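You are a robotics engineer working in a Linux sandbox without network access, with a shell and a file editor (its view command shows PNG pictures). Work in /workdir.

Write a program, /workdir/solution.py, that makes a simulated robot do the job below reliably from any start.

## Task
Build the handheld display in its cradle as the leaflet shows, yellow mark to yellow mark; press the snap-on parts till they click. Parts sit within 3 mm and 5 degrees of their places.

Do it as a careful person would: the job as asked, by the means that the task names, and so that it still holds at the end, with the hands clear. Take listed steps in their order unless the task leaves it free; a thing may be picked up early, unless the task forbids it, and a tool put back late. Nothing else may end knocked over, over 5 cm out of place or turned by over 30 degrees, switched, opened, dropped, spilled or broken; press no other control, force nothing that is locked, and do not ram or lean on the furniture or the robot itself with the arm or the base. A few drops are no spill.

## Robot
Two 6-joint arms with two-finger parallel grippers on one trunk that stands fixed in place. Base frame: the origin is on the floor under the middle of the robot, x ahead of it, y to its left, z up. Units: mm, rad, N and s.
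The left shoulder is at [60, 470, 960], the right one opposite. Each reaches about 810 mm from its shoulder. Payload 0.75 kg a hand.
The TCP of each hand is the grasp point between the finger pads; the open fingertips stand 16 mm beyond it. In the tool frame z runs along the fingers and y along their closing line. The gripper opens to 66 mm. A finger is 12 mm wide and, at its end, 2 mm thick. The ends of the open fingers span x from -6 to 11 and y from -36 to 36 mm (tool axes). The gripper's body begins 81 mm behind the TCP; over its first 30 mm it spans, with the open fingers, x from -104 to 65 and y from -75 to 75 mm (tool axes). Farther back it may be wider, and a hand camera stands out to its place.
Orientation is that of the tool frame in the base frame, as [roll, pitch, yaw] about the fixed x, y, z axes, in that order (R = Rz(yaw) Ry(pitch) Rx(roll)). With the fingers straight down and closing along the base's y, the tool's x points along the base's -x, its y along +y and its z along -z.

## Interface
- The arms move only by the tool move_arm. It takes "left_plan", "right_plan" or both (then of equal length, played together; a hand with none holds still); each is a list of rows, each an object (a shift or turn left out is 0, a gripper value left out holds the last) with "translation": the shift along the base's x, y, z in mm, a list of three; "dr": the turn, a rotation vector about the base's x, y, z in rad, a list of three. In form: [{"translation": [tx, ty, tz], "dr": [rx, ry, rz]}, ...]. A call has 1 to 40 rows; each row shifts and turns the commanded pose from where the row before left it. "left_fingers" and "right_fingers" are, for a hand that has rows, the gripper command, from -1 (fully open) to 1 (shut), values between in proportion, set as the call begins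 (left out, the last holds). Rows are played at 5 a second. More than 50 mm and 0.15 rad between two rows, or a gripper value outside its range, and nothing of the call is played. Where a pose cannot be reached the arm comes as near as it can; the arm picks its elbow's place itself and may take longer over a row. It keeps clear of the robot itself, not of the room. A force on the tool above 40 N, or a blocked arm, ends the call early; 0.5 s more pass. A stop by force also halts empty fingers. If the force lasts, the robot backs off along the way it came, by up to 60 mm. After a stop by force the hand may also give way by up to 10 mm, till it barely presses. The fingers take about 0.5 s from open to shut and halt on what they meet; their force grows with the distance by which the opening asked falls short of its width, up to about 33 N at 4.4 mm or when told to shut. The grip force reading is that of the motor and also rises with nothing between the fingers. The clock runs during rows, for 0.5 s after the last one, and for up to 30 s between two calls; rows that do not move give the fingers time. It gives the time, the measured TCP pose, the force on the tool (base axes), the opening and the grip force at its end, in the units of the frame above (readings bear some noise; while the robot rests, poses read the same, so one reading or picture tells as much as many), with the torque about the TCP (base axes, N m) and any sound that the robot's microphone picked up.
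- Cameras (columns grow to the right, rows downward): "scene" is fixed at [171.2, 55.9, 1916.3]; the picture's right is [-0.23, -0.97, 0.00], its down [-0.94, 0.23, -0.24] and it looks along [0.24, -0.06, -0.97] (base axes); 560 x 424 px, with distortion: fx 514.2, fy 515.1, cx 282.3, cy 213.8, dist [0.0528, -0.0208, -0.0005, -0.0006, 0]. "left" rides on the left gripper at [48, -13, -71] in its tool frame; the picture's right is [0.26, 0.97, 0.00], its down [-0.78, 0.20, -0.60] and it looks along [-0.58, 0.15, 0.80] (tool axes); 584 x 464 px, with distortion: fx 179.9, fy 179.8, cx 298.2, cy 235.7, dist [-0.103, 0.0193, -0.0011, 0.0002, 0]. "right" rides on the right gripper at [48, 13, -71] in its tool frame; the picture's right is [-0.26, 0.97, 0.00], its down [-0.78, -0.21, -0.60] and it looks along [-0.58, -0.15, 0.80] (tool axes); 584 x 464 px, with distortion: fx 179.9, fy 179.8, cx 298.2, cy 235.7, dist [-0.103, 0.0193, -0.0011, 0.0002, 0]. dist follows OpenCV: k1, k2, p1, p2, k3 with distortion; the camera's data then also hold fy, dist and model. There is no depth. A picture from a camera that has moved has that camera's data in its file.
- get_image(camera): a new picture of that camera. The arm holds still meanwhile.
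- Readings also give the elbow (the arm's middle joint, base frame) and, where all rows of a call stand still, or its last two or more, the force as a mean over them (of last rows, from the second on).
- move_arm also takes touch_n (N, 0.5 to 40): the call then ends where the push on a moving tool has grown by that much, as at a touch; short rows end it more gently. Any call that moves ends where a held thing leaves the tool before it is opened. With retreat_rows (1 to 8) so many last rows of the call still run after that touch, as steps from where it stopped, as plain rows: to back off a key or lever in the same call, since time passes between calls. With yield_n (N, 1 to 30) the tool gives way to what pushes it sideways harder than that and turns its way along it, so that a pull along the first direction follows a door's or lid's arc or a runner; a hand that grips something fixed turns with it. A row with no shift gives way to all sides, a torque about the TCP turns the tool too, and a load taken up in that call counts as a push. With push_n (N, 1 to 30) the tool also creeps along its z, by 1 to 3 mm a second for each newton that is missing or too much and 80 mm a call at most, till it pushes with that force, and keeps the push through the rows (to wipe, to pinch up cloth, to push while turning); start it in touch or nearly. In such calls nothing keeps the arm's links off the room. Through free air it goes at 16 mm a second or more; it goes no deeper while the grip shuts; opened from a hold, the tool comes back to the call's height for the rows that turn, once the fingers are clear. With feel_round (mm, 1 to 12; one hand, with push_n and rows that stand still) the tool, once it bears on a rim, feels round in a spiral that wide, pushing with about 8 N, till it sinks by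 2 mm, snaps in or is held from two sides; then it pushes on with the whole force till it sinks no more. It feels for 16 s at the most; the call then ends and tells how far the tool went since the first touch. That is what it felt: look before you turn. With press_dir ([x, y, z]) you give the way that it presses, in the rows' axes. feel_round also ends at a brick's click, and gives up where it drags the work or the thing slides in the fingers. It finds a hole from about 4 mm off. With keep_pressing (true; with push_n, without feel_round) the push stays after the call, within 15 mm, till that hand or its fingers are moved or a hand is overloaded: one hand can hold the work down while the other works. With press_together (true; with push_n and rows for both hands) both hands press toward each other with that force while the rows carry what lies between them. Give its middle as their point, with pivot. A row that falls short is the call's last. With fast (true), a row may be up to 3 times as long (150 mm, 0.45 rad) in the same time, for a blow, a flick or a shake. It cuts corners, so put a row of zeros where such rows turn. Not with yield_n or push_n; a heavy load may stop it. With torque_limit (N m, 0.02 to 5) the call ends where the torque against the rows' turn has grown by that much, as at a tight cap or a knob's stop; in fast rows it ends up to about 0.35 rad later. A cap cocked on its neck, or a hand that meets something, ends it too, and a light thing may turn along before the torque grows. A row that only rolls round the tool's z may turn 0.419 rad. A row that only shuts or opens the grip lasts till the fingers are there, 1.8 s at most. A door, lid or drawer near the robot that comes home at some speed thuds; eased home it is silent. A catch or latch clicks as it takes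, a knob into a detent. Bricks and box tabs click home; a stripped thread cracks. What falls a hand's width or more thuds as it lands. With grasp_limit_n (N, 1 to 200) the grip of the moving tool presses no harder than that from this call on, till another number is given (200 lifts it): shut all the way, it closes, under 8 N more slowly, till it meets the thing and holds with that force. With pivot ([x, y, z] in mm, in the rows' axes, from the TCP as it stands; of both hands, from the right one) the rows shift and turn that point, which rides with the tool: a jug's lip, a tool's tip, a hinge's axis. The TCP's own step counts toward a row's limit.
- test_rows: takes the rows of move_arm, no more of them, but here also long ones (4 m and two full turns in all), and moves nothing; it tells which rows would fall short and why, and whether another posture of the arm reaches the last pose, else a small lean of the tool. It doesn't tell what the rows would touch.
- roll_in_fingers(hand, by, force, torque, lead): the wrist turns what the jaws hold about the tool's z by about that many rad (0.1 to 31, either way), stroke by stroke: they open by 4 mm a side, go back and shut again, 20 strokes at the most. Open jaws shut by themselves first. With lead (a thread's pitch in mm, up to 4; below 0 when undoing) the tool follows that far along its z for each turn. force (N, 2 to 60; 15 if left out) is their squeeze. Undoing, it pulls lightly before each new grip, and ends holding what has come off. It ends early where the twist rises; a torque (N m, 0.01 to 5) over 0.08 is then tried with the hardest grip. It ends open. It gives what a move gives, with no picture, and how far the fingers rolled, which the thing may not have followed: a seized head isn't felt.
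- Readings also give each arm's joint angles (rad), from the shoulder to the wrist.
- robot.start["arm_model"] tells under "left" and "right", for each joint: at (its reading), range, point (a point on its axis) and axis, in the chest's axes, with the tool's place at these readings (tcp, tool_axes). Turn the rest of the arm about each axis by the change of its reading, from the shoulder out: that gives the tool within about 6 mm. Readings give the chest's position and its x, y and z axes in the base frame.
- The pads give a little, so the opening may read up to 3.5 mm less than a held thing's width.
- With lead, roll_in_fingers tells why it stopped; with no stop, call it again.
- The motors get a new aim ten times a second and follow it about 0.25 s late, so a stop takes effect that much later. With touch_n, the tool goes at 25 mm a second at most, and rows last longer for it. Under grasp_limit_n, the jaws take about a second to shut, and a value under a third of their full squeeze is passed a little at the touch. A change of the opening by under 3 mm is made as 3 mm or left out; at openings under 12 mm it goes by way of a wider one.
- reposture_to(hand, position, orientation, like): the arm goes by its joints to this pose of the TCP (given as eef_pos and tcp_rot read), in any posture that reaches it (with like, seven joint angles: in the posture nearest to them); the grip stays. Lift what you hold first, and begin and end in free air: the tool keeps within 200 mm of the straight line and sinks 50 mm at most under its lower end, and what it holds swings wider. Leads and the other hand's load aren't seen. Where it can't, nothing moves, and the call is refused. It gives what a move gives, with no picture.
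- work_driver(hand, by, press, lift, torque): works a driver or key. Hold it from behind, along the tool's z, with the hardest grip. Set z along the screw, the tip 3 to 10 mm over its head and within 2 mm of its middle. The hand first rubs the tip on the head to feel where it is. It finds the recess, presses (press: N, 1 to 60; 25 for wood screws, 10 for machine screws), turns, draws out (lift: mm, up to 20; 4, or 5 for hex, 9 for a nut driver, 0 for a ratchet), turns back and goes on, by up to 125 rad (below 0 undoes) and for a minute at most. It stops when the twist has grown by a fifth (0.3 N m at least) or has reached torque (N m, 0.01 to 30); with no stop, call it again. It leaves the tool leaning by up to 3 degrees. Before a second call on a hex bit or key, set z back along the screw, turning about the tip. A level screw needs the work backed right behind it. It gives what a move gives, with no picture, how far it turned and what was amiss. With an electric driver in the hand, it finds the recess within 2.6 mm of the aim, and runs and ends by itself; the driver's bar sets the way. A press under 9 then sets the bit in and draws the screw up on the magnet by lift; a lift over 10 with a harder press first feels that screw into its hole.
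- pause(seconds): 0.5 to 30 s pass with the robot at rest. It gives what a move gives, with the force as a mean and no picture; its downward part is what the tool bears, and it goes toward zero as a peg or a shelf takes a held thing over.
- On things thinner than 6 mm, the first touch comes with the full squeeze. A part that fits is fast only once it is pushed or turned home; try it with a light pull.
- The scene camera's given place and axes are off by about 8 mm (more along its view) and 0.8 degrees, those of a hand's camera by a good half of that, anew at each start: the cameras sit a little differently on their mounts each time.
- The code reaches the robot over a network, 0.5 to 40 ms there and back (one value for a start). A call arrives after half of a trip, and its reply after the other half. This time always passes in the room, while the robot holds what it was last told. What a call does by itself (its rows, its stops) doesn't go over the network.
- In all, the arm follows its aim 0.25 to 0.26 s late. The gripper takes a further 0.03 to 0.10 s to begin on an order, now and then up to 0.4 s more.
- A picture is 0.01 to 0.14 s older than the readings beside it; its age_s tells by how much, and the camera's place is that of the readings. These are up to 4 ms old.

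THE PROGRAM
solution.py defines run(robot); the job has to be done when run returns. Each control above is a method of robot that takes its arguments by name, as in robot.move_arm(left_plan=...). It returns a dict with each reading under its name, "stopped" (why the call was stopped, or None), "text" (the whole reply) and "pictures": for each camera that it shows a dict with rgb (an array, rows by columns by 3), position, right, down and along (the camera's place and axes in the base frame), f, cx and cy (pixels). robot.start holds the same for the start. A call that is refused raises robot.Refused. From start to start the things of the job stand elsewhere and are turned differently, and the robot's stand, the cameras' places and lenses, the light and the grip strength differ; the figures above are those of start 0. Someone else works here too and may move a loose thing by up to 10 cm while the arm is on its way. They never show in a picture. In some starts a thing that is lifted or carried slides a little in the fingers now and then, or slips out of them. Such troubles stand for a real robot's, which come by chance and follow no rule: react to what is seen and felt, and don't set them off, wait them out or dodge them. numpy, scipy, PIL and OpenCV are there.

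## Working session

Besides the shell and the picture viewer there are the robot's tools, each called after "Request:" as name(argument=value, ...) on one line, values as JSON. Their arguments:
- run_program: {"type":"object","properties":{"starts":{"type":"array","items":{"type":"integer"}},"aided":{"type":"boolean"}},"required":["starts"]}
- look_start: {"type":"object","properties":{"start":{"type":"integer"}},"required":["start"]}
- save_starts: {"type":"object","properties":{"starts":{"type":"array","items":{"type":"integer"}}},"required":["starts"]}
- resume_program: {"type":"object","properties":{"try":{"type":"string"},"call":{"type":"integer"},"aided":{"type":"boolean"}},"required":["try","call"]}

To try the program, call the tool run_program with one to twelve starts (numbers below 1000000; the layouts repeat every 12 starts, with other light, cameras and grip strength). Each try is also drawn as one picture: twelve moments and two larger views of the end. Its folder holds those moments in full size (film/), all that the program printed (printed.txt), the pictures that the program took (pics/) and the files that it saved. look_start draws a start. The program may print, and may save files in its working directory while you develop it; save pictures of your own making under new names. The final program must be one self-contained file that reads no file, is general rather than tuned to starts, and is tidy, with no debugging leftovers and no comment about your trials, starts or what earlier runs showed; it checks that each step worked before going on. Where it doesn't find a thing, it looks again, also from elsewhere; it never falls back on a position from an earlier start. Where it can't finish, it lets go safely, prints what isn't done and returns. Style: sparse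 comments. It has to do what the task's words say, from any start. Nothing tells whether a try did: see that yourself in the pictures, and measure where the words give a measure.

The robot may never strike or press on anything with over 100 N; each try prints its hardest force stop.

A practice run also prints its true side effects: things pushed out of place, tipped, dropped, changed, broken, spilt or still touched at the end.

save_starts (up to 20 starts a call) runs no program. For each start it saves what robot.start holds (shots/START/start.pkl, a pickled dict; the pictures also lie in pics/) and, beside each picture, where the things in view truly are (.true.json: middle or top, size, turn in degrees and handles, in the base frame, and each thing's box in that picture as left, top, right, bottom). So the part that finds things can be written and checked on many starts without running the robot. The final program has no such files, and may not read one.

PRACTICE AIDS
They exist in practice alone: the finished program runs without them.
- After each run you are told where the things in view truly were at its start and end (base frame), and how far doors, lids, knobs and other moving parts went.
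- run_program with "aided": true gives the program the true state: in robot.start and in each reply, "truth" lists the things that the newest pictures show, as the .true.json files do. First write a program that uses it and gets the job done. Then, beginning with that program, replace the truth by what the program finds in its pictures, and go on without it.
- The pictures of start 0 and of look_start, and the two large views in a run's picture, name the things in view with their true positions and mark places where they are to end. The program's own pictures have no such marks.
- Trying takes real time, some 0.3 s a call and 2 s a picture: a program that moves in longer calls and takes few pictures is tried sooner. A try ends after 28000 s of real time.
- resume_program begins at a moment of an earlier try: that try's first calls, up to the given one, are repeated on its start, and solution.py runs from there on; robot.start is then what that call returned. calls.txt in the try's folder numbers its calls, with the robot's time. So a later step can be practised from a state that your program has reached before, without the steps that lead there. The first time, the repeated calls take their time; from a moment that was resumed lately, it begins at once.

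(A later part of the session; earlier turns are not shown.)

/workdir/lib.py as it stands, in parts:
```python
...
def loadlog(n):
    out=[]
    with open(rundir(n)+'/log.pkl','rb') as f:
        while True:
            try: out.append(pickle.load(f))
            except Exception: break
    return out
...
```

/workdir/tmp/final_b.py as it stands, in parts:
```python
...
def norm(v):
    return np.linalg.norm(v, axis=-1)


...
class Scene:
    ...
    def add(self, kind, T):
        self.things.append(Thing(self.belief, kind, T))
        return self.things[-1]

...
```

```bash
cd /workdir && grep -n "def retrieve" -A32 src/h_job.py && cat > mv.py <<'E'
from lib import *
import os
n=0
for d in sorted(glob.glob('/workdir/runs/0[2-6]*')):
    if not os.path.exists(d+'/log.pkl'): continue
    L=loadlog(d)
    if 'arm_model' not in L[0][4] or not any('truth' in e[4] for e in L[:5]): continue
    n+=1;first={};done=set();hands=[]
    for i,name,tag,a,r in L:
        if 'left_eef_pos' in r: hands+= [r['left_eef_pos'],r['right_eef_pos']]
        for t in r.get('truth',[]):
            k=t['name'];c=np.array(t['centre'])
            if k=='white spacer' or k in done: continue
            if k not in first: first[k]=(c,t.get('yaw'));continue
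            c0=first[k][0]
            if np.linalg.norm(c-c0)>15:
                done.add(k);H=np.array(hands)
                if np.linalg.norm(H-c0,axis=1).min()>32: print(os.path.basename(d),i,k,c0,first[k][1],'->',c,t.get('yaw'),round(np.linalg.norm(c-c0)))
print(n)
E
python3 mv.py
```

```text
745:    def retrieve(self, step, thing):
746-        """Takes a part by any grip and lays it down in the open, rolled towards upright if the grip allows."""
747-        if thing.kind in (*FLIPPED, "tipped spacer", "tipped speaker"):
748-            rolling = (0, 180) if thing.period else range(0, 360, 15)
749-        else:
750-            rolling = (180,) if thing.kind in TIPPED and self.look_at_ends(thing) else ()
751-        ways = []
752-        for (heading, held, top), lean in product(self.grips(step, thing), (12, 24, 32, 38)):
753-            hand = thing.T @ grip_pose(held, heading * DEG, lean * DEG)
754-            for arm in self.arms:
755-                if way := self.ease(arm, hand, wide(held), thing):
756-                    purchase = top - held.grip[1] + min(self.headroom(hand, wide(held), thing), 0)
757-                    useful = heading in rolling and lean > 20
758-                    cost = (way[0] + abs(lean - (38 if useful else 31)) / 6 + abs(held.grip[0]) / 20 + 4 * (not useful)
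759-                            + 4 * np.clip(3.5 - purchase, 0, 8) + 1.5 * (held.room < 14)
760-                            + 2 * bool(thing.period and heading % 90) + self.chance.uniform(0, thing.tries))
761-                    ways.append((cost, arm, held, heading * DEG, lean * DEG, useful))
762-        if not ways:
763-            raise Trouble("no grip on the %s is within reach" % thing.kind)
764-        arm, held, heading, lean, useful = min(ways, key=lambda way: way[0])[1:]
765-        say("retrieve", thing.kind, arm.side, held.width, held.grip, held.room, heading / DEG, lean / DEG, useful)
766-        if not thing.period:
767-            thing.T, heading = thing.T @ flat(0, 0, 0, heading), 0
768-        self.take(arm, held, thing, heading, lean)
769-        most = 124 if thing.kind in FLIPPED else 88
770-        self.put_down(arm, held._replace(room=14), thing, np.r_[most:55:-4, 0] * DEG if useful else (0,))
771-
772-    def shift_cover(self):
773-        """A spacer can fall in through the waiting cover's window."""
774-        for cover in self.things:
775-            if cover.kind == "cover" and not cover.strayed:
776-                cover.strayed = True
777-                try:
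021_start109 347 backlight frame [436. 198. 763.] -76.0 -> [433. 198. 817.] -76.0 54
023_start109 388 backlight frame [436. 198. 763.] -76.0 -> [436. 199. 819.] -76.0 56
023_start110 421 backlight frame [439. 206. 763.] -73.0 -> [438. 206. 819.] -74.0 56
023_start111 86 round speaker [ 489. -441.  745.] -77.0 -> [ 544. -471.  745.] -84.0 63
023_start111 388 backlight frame [389. 272. 763.] -111.0 -> [388. 272. 820.] -110.0 57
024_start112 404 backlight frame [479. 195. 763.] -88.0 -> [480. 194. 821.] -89.0 58
024_start113 418 backlight frame [349. 157. 763.] -90.0 -> [347. 156. 819.] -90.0 56
025_start113 764 back shell [500. -10. 762.] -90.0 -> [496. -15. 777.] -90.0 16
025_start113 764 round speaker [500. -40. 759.] -46.0 -> [497. -45. 775.] -45.0 17
025_start113 764 circuit board [499. -10. 781.] -90.0 -> [495. -14. 797.] -90.0 17
025_start113 764 light guide [500.  10. 776.] -88.0 -> [495.   6. 790.] -88.0 15
025_start113 764 diffuser [500.  10. 778.] -88.0 -> [495.   6. 792.] -88.0 15
025_start113 764 black screen [500.  10. 779.] -88.0 -> [495.   6. 794.] -87.0 16
025_start113 764 battery [499.  10. 760.] -90.0 -> [496.   5. 774.] -89.0 15
025_start113 764 backlight frame [500.  10. 775.] -88.0 -> [495.   5. 789.] -88.0 16
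025_start113 764 steel bezel [500.  10. 779.] -88.0 -> [495.   5. 794.] -87.0 17
025_start113 764 front cover [500. -10. 775.] -90.0 -> [496. -14. 790.] -90.0 16
027_start121 417 backlight frame [436. 198. 763.] -76.0 -> [435. 199. 817.] -77.0 54
027_start122 440 backlight frame [439. 206. 763.] -73.0 -> [441. 206. 817.] -74.0 54
027_start123 529 backlight frame [389. 272. 763.] -111.0 -> [388. 273. 821.] -111.0 58
027_start124 47 back shell [ 411. -209.  752.] -76.0 -> [ 384. -154.  752.] -76.0 61
027_start124 477 backlight frame [479. 196. 763.] -88.0 -> [480. 196. 817.] -89.0 54
027_start125 443 backlight frame [349. 157. 763.] -90.0 -> [353. 154. 819.] -90.0 56
027_start127 150 battery [ 405. -356.  745.] -64.0 -> [ 325. -371.  745.] -69.0 81
029_start128 0 finished display module [ 650. -897.  969.] -99.0 -> [  646. -1013.   968.] 82.0 116
029_start130 87 round speaker [ 494. -400.  745.] -90.0 -> [ 446. -433.  745.] -96.0 58
031_start128 0 finished display module [ 650. -897.  969.] -99.0 -> [  646. -1013.   968.] 82.0 116
032_start128 0 finished display module [ 650. -897.  969.] -99.0 -> [  646. -1013.   968.] 82.0 116
033_start128 0 finished display module [ 650. -897.  969.] -99.0 -> [  646. -1013.   968.] 82.0 116
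034_start136 85 round speaker [ 517. -355.  745.] -91.0 -> [ 452. -337.  745.] -89.0 67
034_start136 487 backlight frame [479. 195. 763.] -88.0 -> [477. 197. 818.] -89.0 55
034_start142 469 backlight frame [430. 226. 763.] -103.0 -> [429. 227. 818.] -103.0 55
034_start143 139 round speaker [ 424. -415.  745.] -124.0 -> [ 387. -474.  745.] -123.0 70
034_start143 505 backlight frame [475. 180. 763.] -88.0 -> [474. 181. 820.] -87.0 57
034_start145 431 backlight frame [436. 198. 763.] -76.0 -> [436. 199. 816.] -76.0 53
034_start146 440 backlight frame [439. 206. 763.] -73.0 -> [401. 194. 751.] -67.0 42
037_start144 430 round speaker [501. -39. 759.] -93.0 -> [497. -39. 810.] -93.0 51
039_start148 478 backlight frame [479. 195. 763.] -88.0 -> [479. 196. 819.] -89.0 56
039_start149 638 backlight frame [350. 157. 763.] -90.0 -> [350. 156. 822.] -91.0 59
039_start149 704 diffuser [435. 251. 757.] -90.0 -> [456. 250. 754.] -92.0 21
039_start151 157 battery [ 405. -356.  745.] -64.0 -> [ 438. -313.  745.] -65.0 54
039_start153 0 finished display module [ 650. -897.  969.] -99.0 -> [  646. -1013.   968.] 82.0 116
039_start154 0 finished display module [ 650. -897.  969.] -99.0 -> [  646. -1013.   968.] 82.0 116
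039_start154 578 backlight frame [430. 226. 763.] -103.0 -> [431. 226. 820.] -103.0 57
039_start155 523 backlight frame [475. 180. 763.] -88.0 -> [474. 182. 820.] -89.0 57
040_start157 47 back shell [ 367. -188.  752.] -75.0 -> [ 389. -132.  752.] -75.0 60
040_start157 590 backlight frame [436. 198. 763.] -76.0 -> [437. 198. 821.] -76.0 58
040_start159 536 backlight frame [389. 272. 763.] -111.0 -> [388. 273. 822.] -110.0 59
040_start159 598 diffuser [502. 331. 757.] -111.0 -> [541. 313. 753.] -115.0 43
040_start160 48 back shell [ 411. -209.  752.] -76.0 -> [ 401. -135.  752.] -76.0 75
040_start160 612 backlight frame [479. 195. 763.] -88.0 -> [478. 195. 819.] -88.0 56
040_start161 702 steel bezel [520. 250. 756.] -90.0 -> [505. 252. 769.] -81.0 20
040_start161 1192 backlight frame [350. 157. 763.] -90.0 -> [350. 155. 822.] -92.0 59
041_start164 0 finished display module [ 650. -897.  969.] -99.0 -> [  646. -1013.   968.] 82.0 116
041_start167 464 backlight frame [475. 180. 763.] -88.0 -> [472. 181. 820.] -88.0 57
041_start168 524 diffuser [414. 275. 757.] -102.0 -> [456. 268. 759.] -75.0 43
041_start168 851 front cover [ 475. -222.  751.] -102.0 -> [ 419. -225.  751.] -100.0 56
041_start169 432 backlight frame [436. 198. 763.] -76.0 -> [436. 197. 821.] -76.0 58
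041_start170 423 backlight frame [439. 206. 763.] -73.0 -> [438. 206. 821.] -74.0 58
041_start171 518 backlight frame [389. 272. 763.] -111.0 -> [388. 271. 823.] -110.0 60
041_start172 439 backlight frame [479. 195. 763.] -88.0 -> [477. 196. 818.] -88.0 55
044_start178 477 backlight frame [430. 226. 763.] -103.0 -> [428. 226. 822.] -102.0 59
044_start179 58 back shell [ 355. -150.  752.] -124.0 -> [ 328. -229.  752.] -124.0 83
044_start181 465 backlight frame [436. 198. 763.] -76.0 -> [436. 199. 819.] -76.0 56
044_start182 540 backlight frame [439. 206. 763.] -73.0 -> [439. 205. 820.] -73.0 57
044_start183 476 backlight frame [389. 272. 763.] -111.0 -> [386. 272. 822.] -110.0 59
044_start184 503 backlight frame [479. 195. 763.] -88.0 -> [480. 196. 820.] -88.0 57
044_start185 439 backlight frame [350. 157. 763.] -90.0 -> [349. 156. 821.] -90.0 58
044_start187 161 battery [ 405. -356.  745.] -64.0 -> [ 471. -425.  745.] -64.0 95
056_start207 420 backlight frame [389. 272. 763.] -111.0 -> [388. 272. 821.] -110.0 58
056_start209 455 backlight frame [350. 157. 763.] -90.0 -> [348. 157. 821.] -90.0 58
100
```

```bash
cd /workdir && ls && wc -l src/* && cat mk.sh && cat fin.py
```

```text
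ad.py
armfit.py
calib8.py
calls.py
cmp.py
devjob.py
devlog.py
devtools.py
ds.py
e1.py
e2.py
e3.py
e4.py
e5.py
e6.py
edit.py
ev.py
ev2.py
exp1.py
exp10.py
exp11.py
exp12.py
exp13.py
exp14.py
exp15.py
exp16.py
exp17.py
exp18.py
exp19.py
exp2.py
exp20.py
exp21.py
exp22.py
exp3.py
exp30.py
exp31.py
exp4.py
exp5.py
exp6.py
exp7.py
exp8.py
exp9.py
fin.py
fing1.py
fing2.py
fing3.py
fits.pkl
fs.py
fv.py
kin.py
lib.py
m_cover.py
m_rest.py
m_shell.py
mdl.py
mk.sh
mp.py
mp2.py
mv.py
nm.py
off.py
off207.py
off207b.py
oor.py
ov.py
ov2.py
pics
plot3.py
plot5.py
pv.py
pz.py
r1.py
r2.py
r3.py
r4.py
r5.py
rel.py
replay.py
rs.py
runs
shots
show.py
solution.py
src
start0
t1.py
t10.py
t11.py
t12.py
t13.py
t14.py
t15.py
t16.py
t17.py
t18.py
t19.py
t2.py
t20.py
t21.py
t22.py
t23.py
t24.py
t25.py
t26.py
t27.py
t28.py
t29.py
t3.py
t30.py
t31.py
t32.py
t33.py
t34.py
t35.py
t36.py
t37.py
t38.py
t39.py
t4.py
t40.py
t41.py
t42.py
t43.py
t44.py
t45.py
t45.sh
t46.py
t47.py
t48.py
t49.py
t5.py
t50.py
t51.py
t52.py
t53.py
t54.py
t55.py
t56.py
t57.py
t58.py
t59.py
t6.py
t60.py
t61.py
t62.py
t63.py
t64.py
t65.py
t66.py
t67.py
t68.py
t69.py
t7.py
t70.py
t71.py
t72.py
t73.py
t74.py
t8.py
t9.py
tmp
tr.py
vf.py
    95 src/a_head.py
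    97 src/b_solids.py
   164 src/c_parts.py
   332 src/d_vision.py
    37 src/e_belief.py
   322 src/f_arm.py
   132 src/g_scene.py
   880 src/h_job.py
  2059 total
#!/bin/bash
# mk.sh LAST [checkpoint] [extra.py]
cd /workdir
{ for f in src/*.py; do cat $f; echo; echo; done; cat devjob.py; echo "LAST=$1; RESUME='${2:+/workdir/runs/$2}'"; [ -n "$3" ] && cat $3; } > solution.py
python3 -B -c "import solution"
# fin.py : the finished program from src/
import glob,re
t='\n\n'.join(open(f).read().rstrip('\n')+'\n' for f in sorted(glob.glob('/workdir/src/*.py')))
t=''.join(l for l in t.splitlines(True) if not l.lstrip().startswith('say(') and not l.rstrip().endswith('#D'))
assert 'say(' not in t
compile(t,'s','exec');open('/workdir/solution.py','w').write(t);print(t.count('\n'),'lines')
```

```bash
cd /workdir && grep -n "def \|^class " src/h_job.py && sed -n 690,860p src/h_job.py
```

```text
43:def station(arm, place):
48:def raised(T, height):
52:def bearing(arm, point):
56:def grip_pose(step, heading, lean, skew=0):
63:def apart(T, others):
67:def wide(step):
71:def spread(thing, sideways, upward, tilt, turn):
77:class Planner(Scene):
80:    def __init__(self, robot):
84:    def seat(self, step):
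87:    def entry(self, arm, step):
102:    def home(self, thing):
110:    def clearance(point, things):
114:    def surface(self, points, without=None):
120:    def free_spot(self, thing):
126:    def backdrop(self, thing):
136:    def headroom(self, hand, opening, without):
142:    def cramp(self, hand, opening, thing):
147:    def ease(self, arm, hand, opening, thing):
157:    def plan(self, step, thing):
159:        def ways(T, opening):
177:    def lookout(self, point, back, heights=(105,)):
190:class Mover(Planner):
193:    def travel(self, arm, goal):
206:    def rise(arm, level=CARRY):
211:    def approach(self, arm, goal):
219:    def make_way(self, arm):
224:    def park(self, arm):
229:    def lower(arm, point, target, mouth=0, leeway=1.0):
256:    def align(self, arm, view, without=None):
264:    def inspect(self, arm, thing, least=0.4, loose=True):
271:    def slack(thing):
276:    def jostle(self):
285:class Finder(Mover):
288:    def calibrate(self, arm):
315:    def survey(self, arm):
327:    def vacant(self, kind, T, things):
331:    def assign(self, found):
349:    def place_holders(self):
358:    def at_rest(self, thing, shape, T):
372:    def strays(self, arm, view, painted, step, thing, kind):
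393:    def recognise(self, arm, view, step, thing):
395:        def unexplained_share(kind, T):
427:    def closer_looks(self, step, thing, spots):
429:        def sight(arm, goal):
442:    def find(self, step, thing):
461:    def shade(self, arm, thing, face):
469:    def adopt(self, thing, sighting):
486:class Fitter(Finder):
490:    def holds(arm, step):
493:    def check_hold(self, arm, step):
497:    def take(self, arm, step, thing, heading, lean, skew=0):
535:    def resting_places(self, step, thing, rolls):
551:    def put_down(self, arm, step, thing, rolls=(0,)):
572:    def slide(self, arm, step, held):
585:    def put(self, arm, step, thing, turn):
587:        def goal(height):
621:    def settle(self, step, thing, loose):
627:    def overlook(self, arm, step, thing):
639:    def touch(self, arm, spot, opening, heading, lean):
652:    def lies_flat(self, arm, step, thing, heading, lean):
670:    def bring(self, step, thing, plan):
679:    def finish(self, step, thing, plan):
701:class Job(Fitter):
704:    def vantage(self, thing, side):
718:    def look_at_ends(self, thing):
731:    def grips(step, thing):
745:    def retrieve(self, step, thing):
772:    def shift_cover(self):
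784:    def recover(self, thing):
794:    def attempt(self, step, thing, lost):
820:    def install(self, step):
847:    def prepare(self):
859:    def withdraw(self):
871:def run(robot):
                arm.press(TIP)
                self.settle(step, thing, not self.ear.clicked)
        off = self.overlook(arm, step, thing)
        if off == np.inf and not self.ear.clicked:
            raise Lost("the %s is not in its place" % step.kind)
        if not (sits if step.tilt else self.ear.clicked if step.press else off < 2.2):
            raise Trouble("the %s does not sit right" % step.kind)


# ---------------------------------------------------------------- the job

class Job(Fitter):
    """Goes through the steps, and deals with parts that have strayed."""

    def vantage(self, thing, side):
        """An arm and a pose from which its camera has a clear view of one end of a tipped part."""
        middle, ways = apply(thing.T, (0, 0, thing.shape.face / 2)), []
        for far, arm, turn, lean in product((1, 1.3), self.arms, (-20, 25, 70), (10, 25, 38)):
            eye = apply(thing.T, far * np.array([side * 120, 0, 130]))
            goal = pose(eye, leaning(bearing(arm, eye) - arm.sign * turn * DEG, lean * DEG)) @ pose(-arm.mount[:3, 3])
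            _, y, z = apply(inv(goal @ arm.mount), middle) / norm(middle - eye)
            fingers = [(shape, goal @ pose((0, 33 * way, 0))) for way, shape in zip(SIDES, FINGERS)]
            rays = apply(thing.T, 2 * thing.shape.corners) - eye
            if (z > 0.6 and y < 0.45 and (cast(fingers, eye, rays / norm(rays)[:, None])[2] < 0).all()
                    and arm.sign * eye[1] > -150 and arm.at_ease(goal, 20) and self.headroom(goal, 66, thing) > 12):
                ways.append((far - z + (arm.sign * eye[1] < -60), arm, goal))
        return min(ways, key=lambda way: way[0])[1:] if ways else None

    def look_at_ends(self, thing):
        """Tells a tipped part's foot, which has a bore, from its top. Returns whether either could be looked at."""
        views, shades = {side: self.vantage(thing, side) for side in SIDES}, {side: 0.82 for side in SIDES}
        for side, view in views.items():
            if view:
                self.approach(*view)
                end = pose((side * thing.shape.high[0], 0, thing.shape.face / 2), rotation((0, np.pi / 2, 0)))
                shades[side] = self.shade(view[0], thing, end)
        if shades[1] < shades[-1]:
            self.reset(thing, thing.T @ flat(0, 0, 0, np.pi), spread(thing, 1, 1, 0.01, 0.05))
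        return any(views.values())

    @staticmethod
    def grips(step, thing):
        """Ways to grip a stray: the heading in degrees, the step that holds it so, and the gripped sides' height."""
        size, top, height = thing.shape.high, thing.shape.face, step.grip[1]
        if thing.kind != step.kind:
            height = top - 4 if top > 20 and thing.kind in FLIPPED else top / 2 - 3.5
        for heading, room in product(range(0, 360, 90 if thing.period else 15), (14, 6)):
            length, width = size[:2] if heading % 180 == 0 or not thing.period else size[1::-1]
            for back in (3, 0.45 * length, -0.45 * length)[:3 if length > 20 else 1] if width < 30 else ():
                held = step._replace(width=2 * width, grip=(back, height), room=room)
                for off in (0, -20, 20) if thing.kind in TIPPED and room > 6 else (0,):
                    yield heading + off, held, top
            if thing.kind == "board" and heading % 180 == 0:
                yield heading, step._replace(width=40, grip=(-27 * np.cos(heading * DEG), 3.5), room=room), 12

    def retrieve(self, step, thing):
        """Takes a part by any grip and lays it down in the open, rolled towards upright if the grip allows."""
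        if thing.kind in (*FLIPPED, "tipped spacer", "tipped speaker"):
            rolling = (0, 180) if thing.period else range(0, 360, 15)
        else:
            rolling = (180,) if thing.kind in TIPPED and self.look_at_ends(thing) else ()
        ways = []
        for (heading, held, top), lean in product(self.grips(step, thing), (12, 24, 32, 38)):
            hand = thing.T @ grip_pose(held, heading * DEG, lean * DEG)
            for arm in self.arms:
                if way := self.ease(arm, hand, wide(held), thing):
                    purchase = top - held.grip[1] + min(self.headroom(hand, wide(held), thing), 0)
                    useful = heading in rolling and lean > 20
                    cost = (way[0] + abs(lean - (38 if useful else 31)) / 6 + abs(held.grip[0]) / 20 + 4 * (not useful)
                            + 4 * np.clip(3.5 - purchase, 0, 8) + 1.5 * (held.room < 14)
                            + 2 * bool(thing.period and heading % 90) + self.chance.uniform(0, thing.tries))
                    ways.append((cost, arm, held, heading * DEG, lean * DEG, useful))
        if not ways:
            raise Trouble("no grip on the %s is within reach" % thing.kind)
        arm, held, heading, lean, useful = min(ways, key=lambda way: way[0])[1:]
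        say("retrieve", thing.kind, arm.side, held.width, held.grip, held.room, heading / DEG, lean / DEG, useful)
        if not thing.period:
            thing.T, heading = thing.T @ flat(0, 0, 0, heading), 0
        self.take(arm, held, thing, heading, lean)
        most = 124 if thing.kind in FLIPPED else 88
        self.put_down(arm, held._replace(room=14), thing, np.r_[most:55:-4, 0] * DEG if useful else (0,))

    def shift_cover(self):
        """A spacer can fall in through the waiting cover's window."""
        for cover in self.things:
            if cover.kind == "cover" and not cover.strayed:
                cover.strayed = True
                try:
                    self.retrieve(next(step for step in STEPS if step.kind == "cover"), cover)
                except Trouble:
                    self.recover(cover)
                    T = cover.pose()
                    self.reset(cover, flat(*T[:2, 3], BENCH_Z, yaw_of(T)), spread(cover, 3, 0, 0, 0.03))

    def recover(self, thing):
        """Lays down what is still held and draws the hands back."""
        arm = thing.holder
        if arm and self.holds(arm, thing.held_as) and not self.ear.clicked:
            self.put_down(arm, thing.held_as, thing)
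        for arm in self.arms:
            if arm.opening > 2 and arm.squeeze > 2:
                arm.let_go(arm.opening + 10)
            self.rise(arm)

    def attempt(self, step, thing, lost):
        """One go at fitting a part. Returns False if the part could only be laid ready."""
        if step.press and self.ear.clicked:
            self.settle(step, thing, False)
            return True
        if lost:
            self.find(step, thing)
        plan = self.plan(step, thing) if thing.kind == step.kind and not thing.stuck else None
        if plan:
            arm, lean, skew, heading, _ = plan
            off = untwist(inv(self.seat(step)) @ thing.T)
            askew = abs(wrap(off[5], thing.period)) * thing.shape.high[0] if thing.period else 0
            sunk = min(step.grip[1], 0) - 1 if self.home(thing) is None else -1
            if lost and norm(off[:2]) + askew < (7 if step.tilt else 2) and abs(off[2]) < (8 if step.tilt else 4):
                self.make_way(arm)
                self.travel(arm, raised(self.seat(step) @ grip_pose(step, plan[4], lean), 60))
            elif not lost or self.headroom(thing.T @ grip_pose(step, heading, lean, skew), wide(step), thing) > sunk:
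                self.bring(step, thing, plan)
            else:
                plan = None
        if plan:
            self.finish(step, thing, plan)
        else:
            self.retrieve(step, thing)
        return bool(plan)

    def install(self, step):
        thing = next((t for t in self.things if t.kind == step.kind and not t.parent), None)
        lost, self.ear.clicked = thing is None, False
        if lost:
            thing = self.add(step.kind, flat(*self.seat(step)[:2, 3], 0))
            thing.doubted.append(thing.T)
        for _ in range(12):
            try:
                if self.attempt(step, thing, lost):
                    self.built[step.kind] = thing
                    return
                lost = True
            except Trouble as trouble:
                say("TROUBLE", trouble)
                gone = isinstance(trouble, Lost)
                thing.stuck = thing.strayed and not (gone or thing.parent or thing.holder or thing.stuck)
                lost, thing.tries = gone or lost and not thing.parent, thing.tries + 1
                if thing.tries > 7:
                    break
                try:
                    self.recover(thing)
                    if lost and thing.tries > 2 and step.kind == "spacer":
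                        self.shift_cover()
                except Trouble:
                    lost = True
        raise Trouble("the %s could not be fitted" % step.kind)

    def prepare(self):
        found = []
        for arm in self.arms:
            arm.take_control(arm.solve(station(arm, PARK)))
        for arm in self.arms:
            self.fit_fingers(arm, arm.look())
            self.calibrate(arm)
            found += self.survey(arm)
            arm.move(station(arm, PARK))
        self.assign(found)
        self.place_holders()

    def withdraw(self):
        """Lays down what is still held and takes both hands clear of the work."""
```

```bash
cd /workdir && sed -n 1,345p src/h_job.py
```

```text
# ---------------------------------------------------------------- the leaflet's steps

# base, seat: the part it is put on, and where.  grip: how far behind the part's middle and how high the fingers end.
# mouth, leave, short: heights over the seat where it may first touch, where it is let go, and what it may lack of that.
# spread: the opening on letting go.  tilt: how much lower one end and one side go in.
# press: for a snap-on part, the opening of the fingers that press it and the height of the face they press on.
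# room: how much wider than the part the fingers come down.
Step = namedtuple("Step", "kind base seat width grip squeeze mouth leave short spread tilt press room",
                  defaults=(None, None, 14))
STEPS = [
    Step("shell", "cradle", (0, 0, 10), 57.7, (0, 5), 25, 10.5, 0, 2.5, 66),
    Step("speaker", "shell", (30.2, 0, 3.9), 27.7, (1, 5), 20, 3, 0, 1.8, 35, (3.5, 3.5)),
    Step("battery", "shell", (-20, 0, 3.7), 33.5, (2, 3), 20, 3, 1, 1.3, 39, press=(0, 9.8)),
    *(Step("spacer", "shell", (*post, 3.8), 12, (1, 7.5), 20, 20.2, 7, 8, 20) for post in POSTS),
    Step("board", "shell", (0, 0, 16.8), 46, (0, -2), 20, 7.2, 2.5, 1.8, 56),
    Step("frame", "board", (-20, 0, 1.6), 46, (22, 4.5), 16, 4.8, 1.4, 2, 58, press=(0, 5.8)),
    Step("light guide", "frame", (0, 0, 5.8), 40, (1, -2.5), 7, 6.2, 0, 3, 58, (3.5, 3.5)),
    Step("diffuser", "frame", (0, 0, 8.8), 40, (5, -4.8), 5, 3.2, 0, 2, 58, (9.5, 3.2)),
    Step("screen", "frame", (0, 0, 9.8), 40, (5, -4), 6, 2.2, 0, 1.5, 58, (8.5, 3)),
    Step("bezel", "frame", (0, 0, 8), 50.4, (1, -1.5), 12, 4, 1, 2, 60, press=(41, 5)),
    Step("cover", "shell", (0, 0, 13.5), 58, (0, 8), 25, 12, 0.5, 3, 66, press=(44, 22)),
    *(Step(kind, "board", (27, y, 20), 12.8, (1, 5), 20, 4.6, 0.7, 2, 19, press=(0, 12))
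      for kind, y in (("red cap", 16), ("yellow cap", 0), ("green cap", -16))),
    Step("knob", "board", (54, 0, 20), 21.5, (1, 7), 20, 8.8, 0.7, 4, 28, press=(0, 16))]

TIP = np.array([-2.3, 0, 16.5])
BODY = [(x, y, z) for y in range(-75, 76, 15) for x, z in ((-106, -79), (-106, -111), (69, -79), (69, -54))]
CARRY = 836
MARKS = ("cradle", "shell", "board", "frame", "cover")
SURE = 0.55
Sighting = namedtuple("Sighting", "mark T kind")
# In its pocket a pale sheet shows no edges; it is there if it leaves less than this share of the colours unexplained.
FAINT = {"light guide": 1.12, "diffuser": 0.88}
# places of a hand: x, y on its own side, z, heading inwards and lean in degrees
PARK = (380, 520, 930, 90, 0)
SURVEY = [(480, 110, 885, 90, 8), (480, 240, 885, 90, 0), (590, 250, 885, 45, 25), (600, 400, 885, 45, 20),
          (480, 360, 885, 90, 0), (480, 480, 885, 90, 0)]
NEARER = [(300, 330, 900, 90, 0), (330, 60, 900, 90, 0)]
ROUND_CRADLE = [(490, 40, 850, 90, 20), (470, 60, 840, 135, 20), (450, 30, 840, 60, 30), (430, 40, 850, 20, 25),
                (500, 0, 835, 90, 28)]


def station(arm, place):
    x, y, z, heading, lean = place
    return pose((x, arm.sign * y, z), leaning(-arm.sign * heading * DEG, lean * DEG))


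def raised(T, height):
    return shifted(T, (0, 0, height))


def bearing(arm, point):
    return np.arctan2(*(point[:2] - arm.points[1, :2])[::-1])


def grip_pose(step, heading, lean, skew=0):
    """The hand's pose in the frame of the part that it grips."""
    back, height = step.grip
    over = flat(0, 0, height - abs(skew) * step.width / 2, heading)
    return over @ pose((-back, 0, 0), rotation((skew, 0, 0)) @ leaning(0, lean)) @ pose(-TIP)


def apart(T, others):
    return all(norm(gap(T, U)[:2]) > 9 for U in others)


def wide(step):
    return min(step.width + step.room, 66)


def spread(thing, sideways, upward, tilt, turn):
    return np.array([sideways, sideways, upward, tilt, tilt, turn if thing.period else 1e-4])


# ---------------------------------------------------------------- planning

class Planner(Scene):
    """Works out where the parts go and how the hands can get at them."""

    def __init__(self, robot):
        super().__init__(robot)
        self.built, self.spare_place, self.chance = {}, None, np.random.default_rng(0)

    def seat(self, step):
        return self.built[step.base].T @ pose(step.seat)

    def entry(self, arm, step):
        """The pose in which the part is set down, its lowest point, and the way in which it then slides.

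        Some parts have too little room to go in flat. They go in with the far corner low and slide away from the
        shoulder, as the arm does anyhow when it bears down, till that corner meets the pocket's.
        """
        seat, size = raised(self.seat(step), step.leave), SHAPES[step.kind].high
        way = np.array([np.cos(bearing(arm, seat[:3, 3])), np.sin(bearing(arm, seat[:3, 3])), 0])
        if not step.tilt:
            return seat, np.zeros(3), way
        x, y = np.sign(way @ seat[:3, :2]) if WAITING[step.kind][2] else way @ seat[:3, :2]
        turn = rotation(np.array([-y * step.tilt[1] / size[1], x * step.tilt[0] / size[0], 0]) / 2)
        corner = size * (x, y, 0)
        return seat @ pose(corner - (1.8 * x, 1.8 * y, 0), turn) @ pose(-corner), corner, way

    def home(self, thing):
        """Where the thing can wait with its edges free, if it has such a place."""
        for holder in self.things:
            if holder.kind == "panel holder" and thing.kind in PEDESTALS:
                return holder.T @ flat(*HOLDERS[holder.kind][thing.kind], WAITING[thing.kind][0] - BENCH_Z)
        return self.spare_place if thing.kind == "cover" and "shell" in self.built else None

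    @staticmethod
    def clearance(point, things):
        return min((norm(np.maximum(np.abs(apply(inv(t.T), point)[:2]) - t.shape.high[:2], 0)) for t in things),
                   default=np.inf)

    def surface(self, points, without=None):
        """The height of whatever is known to lie under each point."""
        eye = np.r_[np.mean(points, 0)[:2], 20000]
        rays = (points - eye) / norm(points - eye)[:, None]
        return eye[2] + cast(self.bodies(without), eye, rays)[0] * rays[:, 2]

    def free_spot(self, thing):
        """A place on the bench before the cradle, as far as may be from other things."""
        spots = [apply(self.built["cradle"].T, (x, -120, 0)) for x in (0, -30, 30, -70)]
        others = [t for t in self.things if t is not thing]
        return max(spots, key=lambda spot: min(self.clearance(spot, others), 40))

    def backdrop(self, thing):
        """A place with a plain, dark ground, against which a slide in the fingers shows for sure.

        The diffuser is too thin to be picked off the bench, so it keeps to the straight way.
        """
        if thing.kind == "diffuser" and self.home(thing) is not None:
            way = (self.home(thing) - self.built["cradle"].T)[:3, 3]
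            return self.built["cradle"].T[:3, 3] + way * 175 / norm(way)
        return self.free_spot(thing)

    def headroom(self, hand, opening, without):
        """The least height of the fingers and the gripper's body over what lies under or close beside them."""
        tips = (f.pts[f.pts[:, 2] > -25] + (0, side * opening / 2, 0) for side, f in zip(SIDES, FINGERS))
        pts = (apply(hand, np.vstack([BODY, *tips]))[:, None] + loft((rect(3, 3), 0))).reshape(-1, 3)
        return (pts[:, 2] - self.surface(pts, without)).min()

    def cramp(self, hand, opening, thing):
        """A cost for the hand's nearness to other things; fingertips may brush the bench."""
        hand = raised(hand, max(0, BENCH_Z + 3 - apply(hand, TIP)[2]))
        return 2 * np.clip(3 - self.headroom(hand, opening, thing), 0, 6)

    def ease(self, arm, hand, opening, thing):
        """What it costs to work with the hand at this pose, and the roll of the wrist; None if it is out of reach."""
        inwards = -arm.sign * wrap(np.arctan2(hand[0, 1], -hand[1, 1]) - bearing(arm, hand[:3, 3])) / DEG
        q = arm.reach(hand, 5) if -100 < inwards < (120 if hand[0, 3] > 330 else 170) else None
        over = None if q is None else arm.solve(raised(hand, 60), 5)
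        if over is not None:
            awkward = 0.7 * (inwards < 8) + 2 * (arm.sign * hand[1, 3] < -60) + 25 * max(0.3 - min(q[4], over[4]), 0)
            awkward += 10 * max(abs(q[5]) - 2.8, 0)
            return abs(inwards - 30) / 40 + awkward + self.cramp(hand, opening, thing), q[5]

    def plan(self, step, thing):
        """The arm, the lean, the skew, and the headings in the part's frame for taking it and for setting it down."""
        def ways(T, opening):
            tried = {heading: self.ease(arm, T @ grip_pose(step, heading, lean, skew), opening, thing)
                     for heading in np.arange(0, 360, 180 if thing.period else 15) * DEG}
            return {heading: way for heading, way in tried.items() if way}

        options = []
        # At a lean of 30 degrees the camera looks straight down on the fingertips. A skew reaches a little farther.
        slants = [(abs(lean - 31) / 4 + abs(skew), lean * DEG, skew * DEG)
                  for lean in range(9, 43, 3) for skew in (0, -3, 3, -6, 6, -9, 9)[:7 if thing.period else 1]]
        for (cost, lean, skew), arm in product(sorted(slants), self.arms):
            if any(option[0] < cost + 1 for option in options) or arm.sign * thing.T[1, 3] < -150:
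                continue
            takes = ways(thing.T, wide(step))
            puts = ways(self.entry(arm, step)[0], step.spread) if takes else {}
            options += [(takes[a][0] + puts[b][0] + cost + 0.3 * abs(takes[a][1] - puts[b][1]), arm, lean, skew, a, b)
                        for a, b in product(takes, puts) if a == b or thing.period <= np.pi]
        return min(options, key=lambda option: option[0])[1:] if options else None

    def lookout(self, point, back, heights=(105,)):
        """An arm and a pose from which its camera sees `point` from above, or from `back` mm behind."""
        arms = sorted(self.arms, key=lambda arm: -arm.sign * point[1])
        for turn, height, arm, lean in product((25, 75, 120), heights, arms, (30, 15, 0)):
            heading = bearing(arm, point) - arm.sign * turn * DEG
            T = flat(*point[:2], point[2] + height, heading) @ pose((-back, 0, 0), leaning(0, lean * DEG))
            if arm.at_ease(T, 40) and self.headroom(T, 66, None) > 12:
                return [(arm, T)]
        return []


# ---------------------------------------------------------------- moving and looking

class Mover(Planner):
    """Takes the hands about, and measures what they see on the way."""

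    def travel(self, arm, goal):
        """Up, across, and down on to `goal`."""
        start = arm.hand()
        far = norm(gap(start, goal)[:2]) > 25
        level = max(CARRY if far else 0, goal[2, 3] + 10)
        if start[2, 3] < level - 4:
            self.rise(arm, level)
        if far:
            over = raised(goal, level - goal[2, 3])
            arm.move(over if arm.solve(over) is not None else goal)
        arm.move(goal, pace=8)

    @staticmethod
    def rise(arm, level=CARRY):
        lack = level - arm.hand()[2, 3]
        if lack > 4:
            arm.move(arm.near(raised(arm.hand(), lack)), pace=10)

    def approach(self, arm, goal):
        """Goes to `goal` with the fingers out of the camera's way."""
        self.make_way(arm)
        if norm(gap(arm.hand(), goal)[:3]) > 8:
            self.rise(arm)
            arm.set_opening(66)
            self.travel(arm, goal)

    def make_way(self, arm):
        for other in self.arms:
            if other is not arm and abs(other.hand()[1, 3]) < 500:
                self.park(other)

    def park(self, arm):
        self.rise(arm)
        arm.move(station(arm, PARK))

    @staticmethod
    def lower(arm, point, target, mouth=0, leeway=1.0):
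        """Comes down in short steps till `point` of the hand is at `target`; lines up before it passes `mouth`.

        Returns the height that is left if something is in the way, and infinity if it could not line up.
        """
        free, waits, owed, wanted = [arm.force[2]], 0, 0, np.inf
        for _ in range(40):
            miss = apply(arm.hand(), point) - target
            height, pressing = miss[2], arm.force[2] - np.clip(np.median(free), 2, 5)
            owed = 0.8 * owed + max(height - wanted, -owed)
            say("   nudge", miss, "F", arm.force)
            if height < 0.4 or pressing > 3.5 or owed > 6.5 and pressing > 1:
                break
            drop, over = min(height, 2.8), height - mouth
            if over > 0.3:
                free.append(arm.force[2])
                drop = min(drop, max(0.45 * over, 1.3))
            if 0.3 < over < 2.5 and norm(miss[:2]) > leeway:
                waits += 1
                if waits <= 3:
                    drop = max(0.3, over / 3)
                elif norm(miss[:2]) > 2 * leeway and mouth:
                    return np.inf
            wanted = height - drop
            arm.nudge(point, target + (0, 0, wanted))
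        return height

    def align(self, arm, view, without=None):
        """Measures the work in the cradle, if that is near."""
        marks = [self.built[kind] for kind in MARKS if kind in self.built]
        for mark in marks if norm(gap(arm.hand(), marks[0].T)[:2]) < 150 else ():
            if mark is not without:
                self.measure(arm, view, mark, self.slack(mark), 0.35)
        view.T = arm.camera()

    def inspect(self, arm, thing, least=0.4, loose=True):
        """Takes a picture, and measures the thing in it. Returns whether it was seen."""
        view = arm.look()
        self.align(arm, view, thing)
        return self.measure(arm, view, thing, loose * self.slack(thing), least)

    @staticmethod
    def slack(thing):
        if thing.holder:
            return np.array([2.5, 0.1, 2.5, 0.02, 0.08, 0.02 * bool(thing.period)])
        return spread(thing, 1, 0.1, 0, 0.02) * (0 if thing.kind == "cradle" else 0.5 if thing.parent else 4)

    def jostle(self):
        """Whatever lies loose in the cradle may have slid within its guides."""
        for kind, play in (("shell", 0.4), ("board", 0.25), ("frame", 0.05)):
            if kind in self.built:
                self.loosen(self.built[kind], play * np.array([1, 0.8, 0, 0, 0, 0.5 / self.built[kind].shape.high[0]]))


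# ---------------------------------------------------------------- finding things

class Finder(Mover):
    """Finds the parts at the outset, and again when one is not where it was."""

    def calibrate(self, arm):
        """Learns the arm's errors from the cradle as seen from several sides."""
        seen = 0
        for place in ROUND_CRADLE * 2:
            arm.move(station(arm, place))
            view = arm.look()
            if not seen:
                self.fit_fingers(arm, view)
                view.T = arm.camera()
                mark, T, _ = max(self.candidates(arm, view, "cradle"), key=lambda one: one[0], default=(0, 0, 0))
                say("cradle mark", mark)
                if mark < 0.08:
                    continue
                if "cradle" not in self.built:
                    self.built["cradle"] = self.add("cradle", T)
                    self.loosen(self.built["cradle"], np.array([30, 30, 0, 0, 0, 0.1]))
                cradle, level = self.built["cradle"], [0, 1, 5]
                H = self.belief.rows((cradle.slot, np.eye(6)), (arm.slot, arm.sensitivity(cradle.T, False)))
                self.belief.update(H[level], untwist(inv(cradle.T) @ T)[level], np.diag([5, 5, 0.05]) ** 2)
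            seen += self.measure(arm, view, cradle)
            if seen < 3:
                self.belief.loosen(arm.slot, np.r_[0.15 * arm.DOUBT[:20], np.zeros(12)])
            if seen == len(ROUND_CRADLE):
                break
        if seen < 3:
            raise Trouble("the cradle is not to be seen")

    def survey(self, arm):
        found = []
        for place in SURVEY:
            arm.move(station(arm, place))
            view = arm.look()
            self.fit_fingers(arm, view)
            self.measure(arm, view, self.built["cradle"])
            view.T = arm.camera()
            for kind in sorted({step.kind for step in STEPS}):
                found += [(*one, kind) for one in self.candidates(arm, view, kind)]
        return found

    def vacant(self, kind, T, things):
        """Whether a part of this kind could lie at `T` without sharing its place with one of `things`."""
        return abs(T[1, 3]) < 620 and self.clearance(T[:3, 3], things) > 0.7 * min(SHAPES[kind].high[:2])

    def assign(self, found):
        """Takes the surest sightings first; no two things share a place."""
        wanted, blueness = [step.kind for step in STEPS], {}
        for mark, T, view, kind in sorted(found, key=lambda one: -one[0]):
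            if mark > 0.24 and kind in wanted and self.vacant(kind, T, self.things):
                wanted.remove(kind)
                thing = self.add(kind, T)
                self.loosen(thing, spread(thing, 3, 0, 0, 0.02))
                say(kind, T[:3, 3], round(yaw_of(T) / DEG), round(mark, 2))
                if kind == "shell":
                    self.spare_place = T
                if kind in ("diffuser", "light guide"):
                    seen, _, on, _ = colours(view, thing.shape, T, view.fingers)
                    blueness[thing] = np.median(tint(seen[on]) @ (-1, 0, 1))
        if len(blueness) == 2:
```

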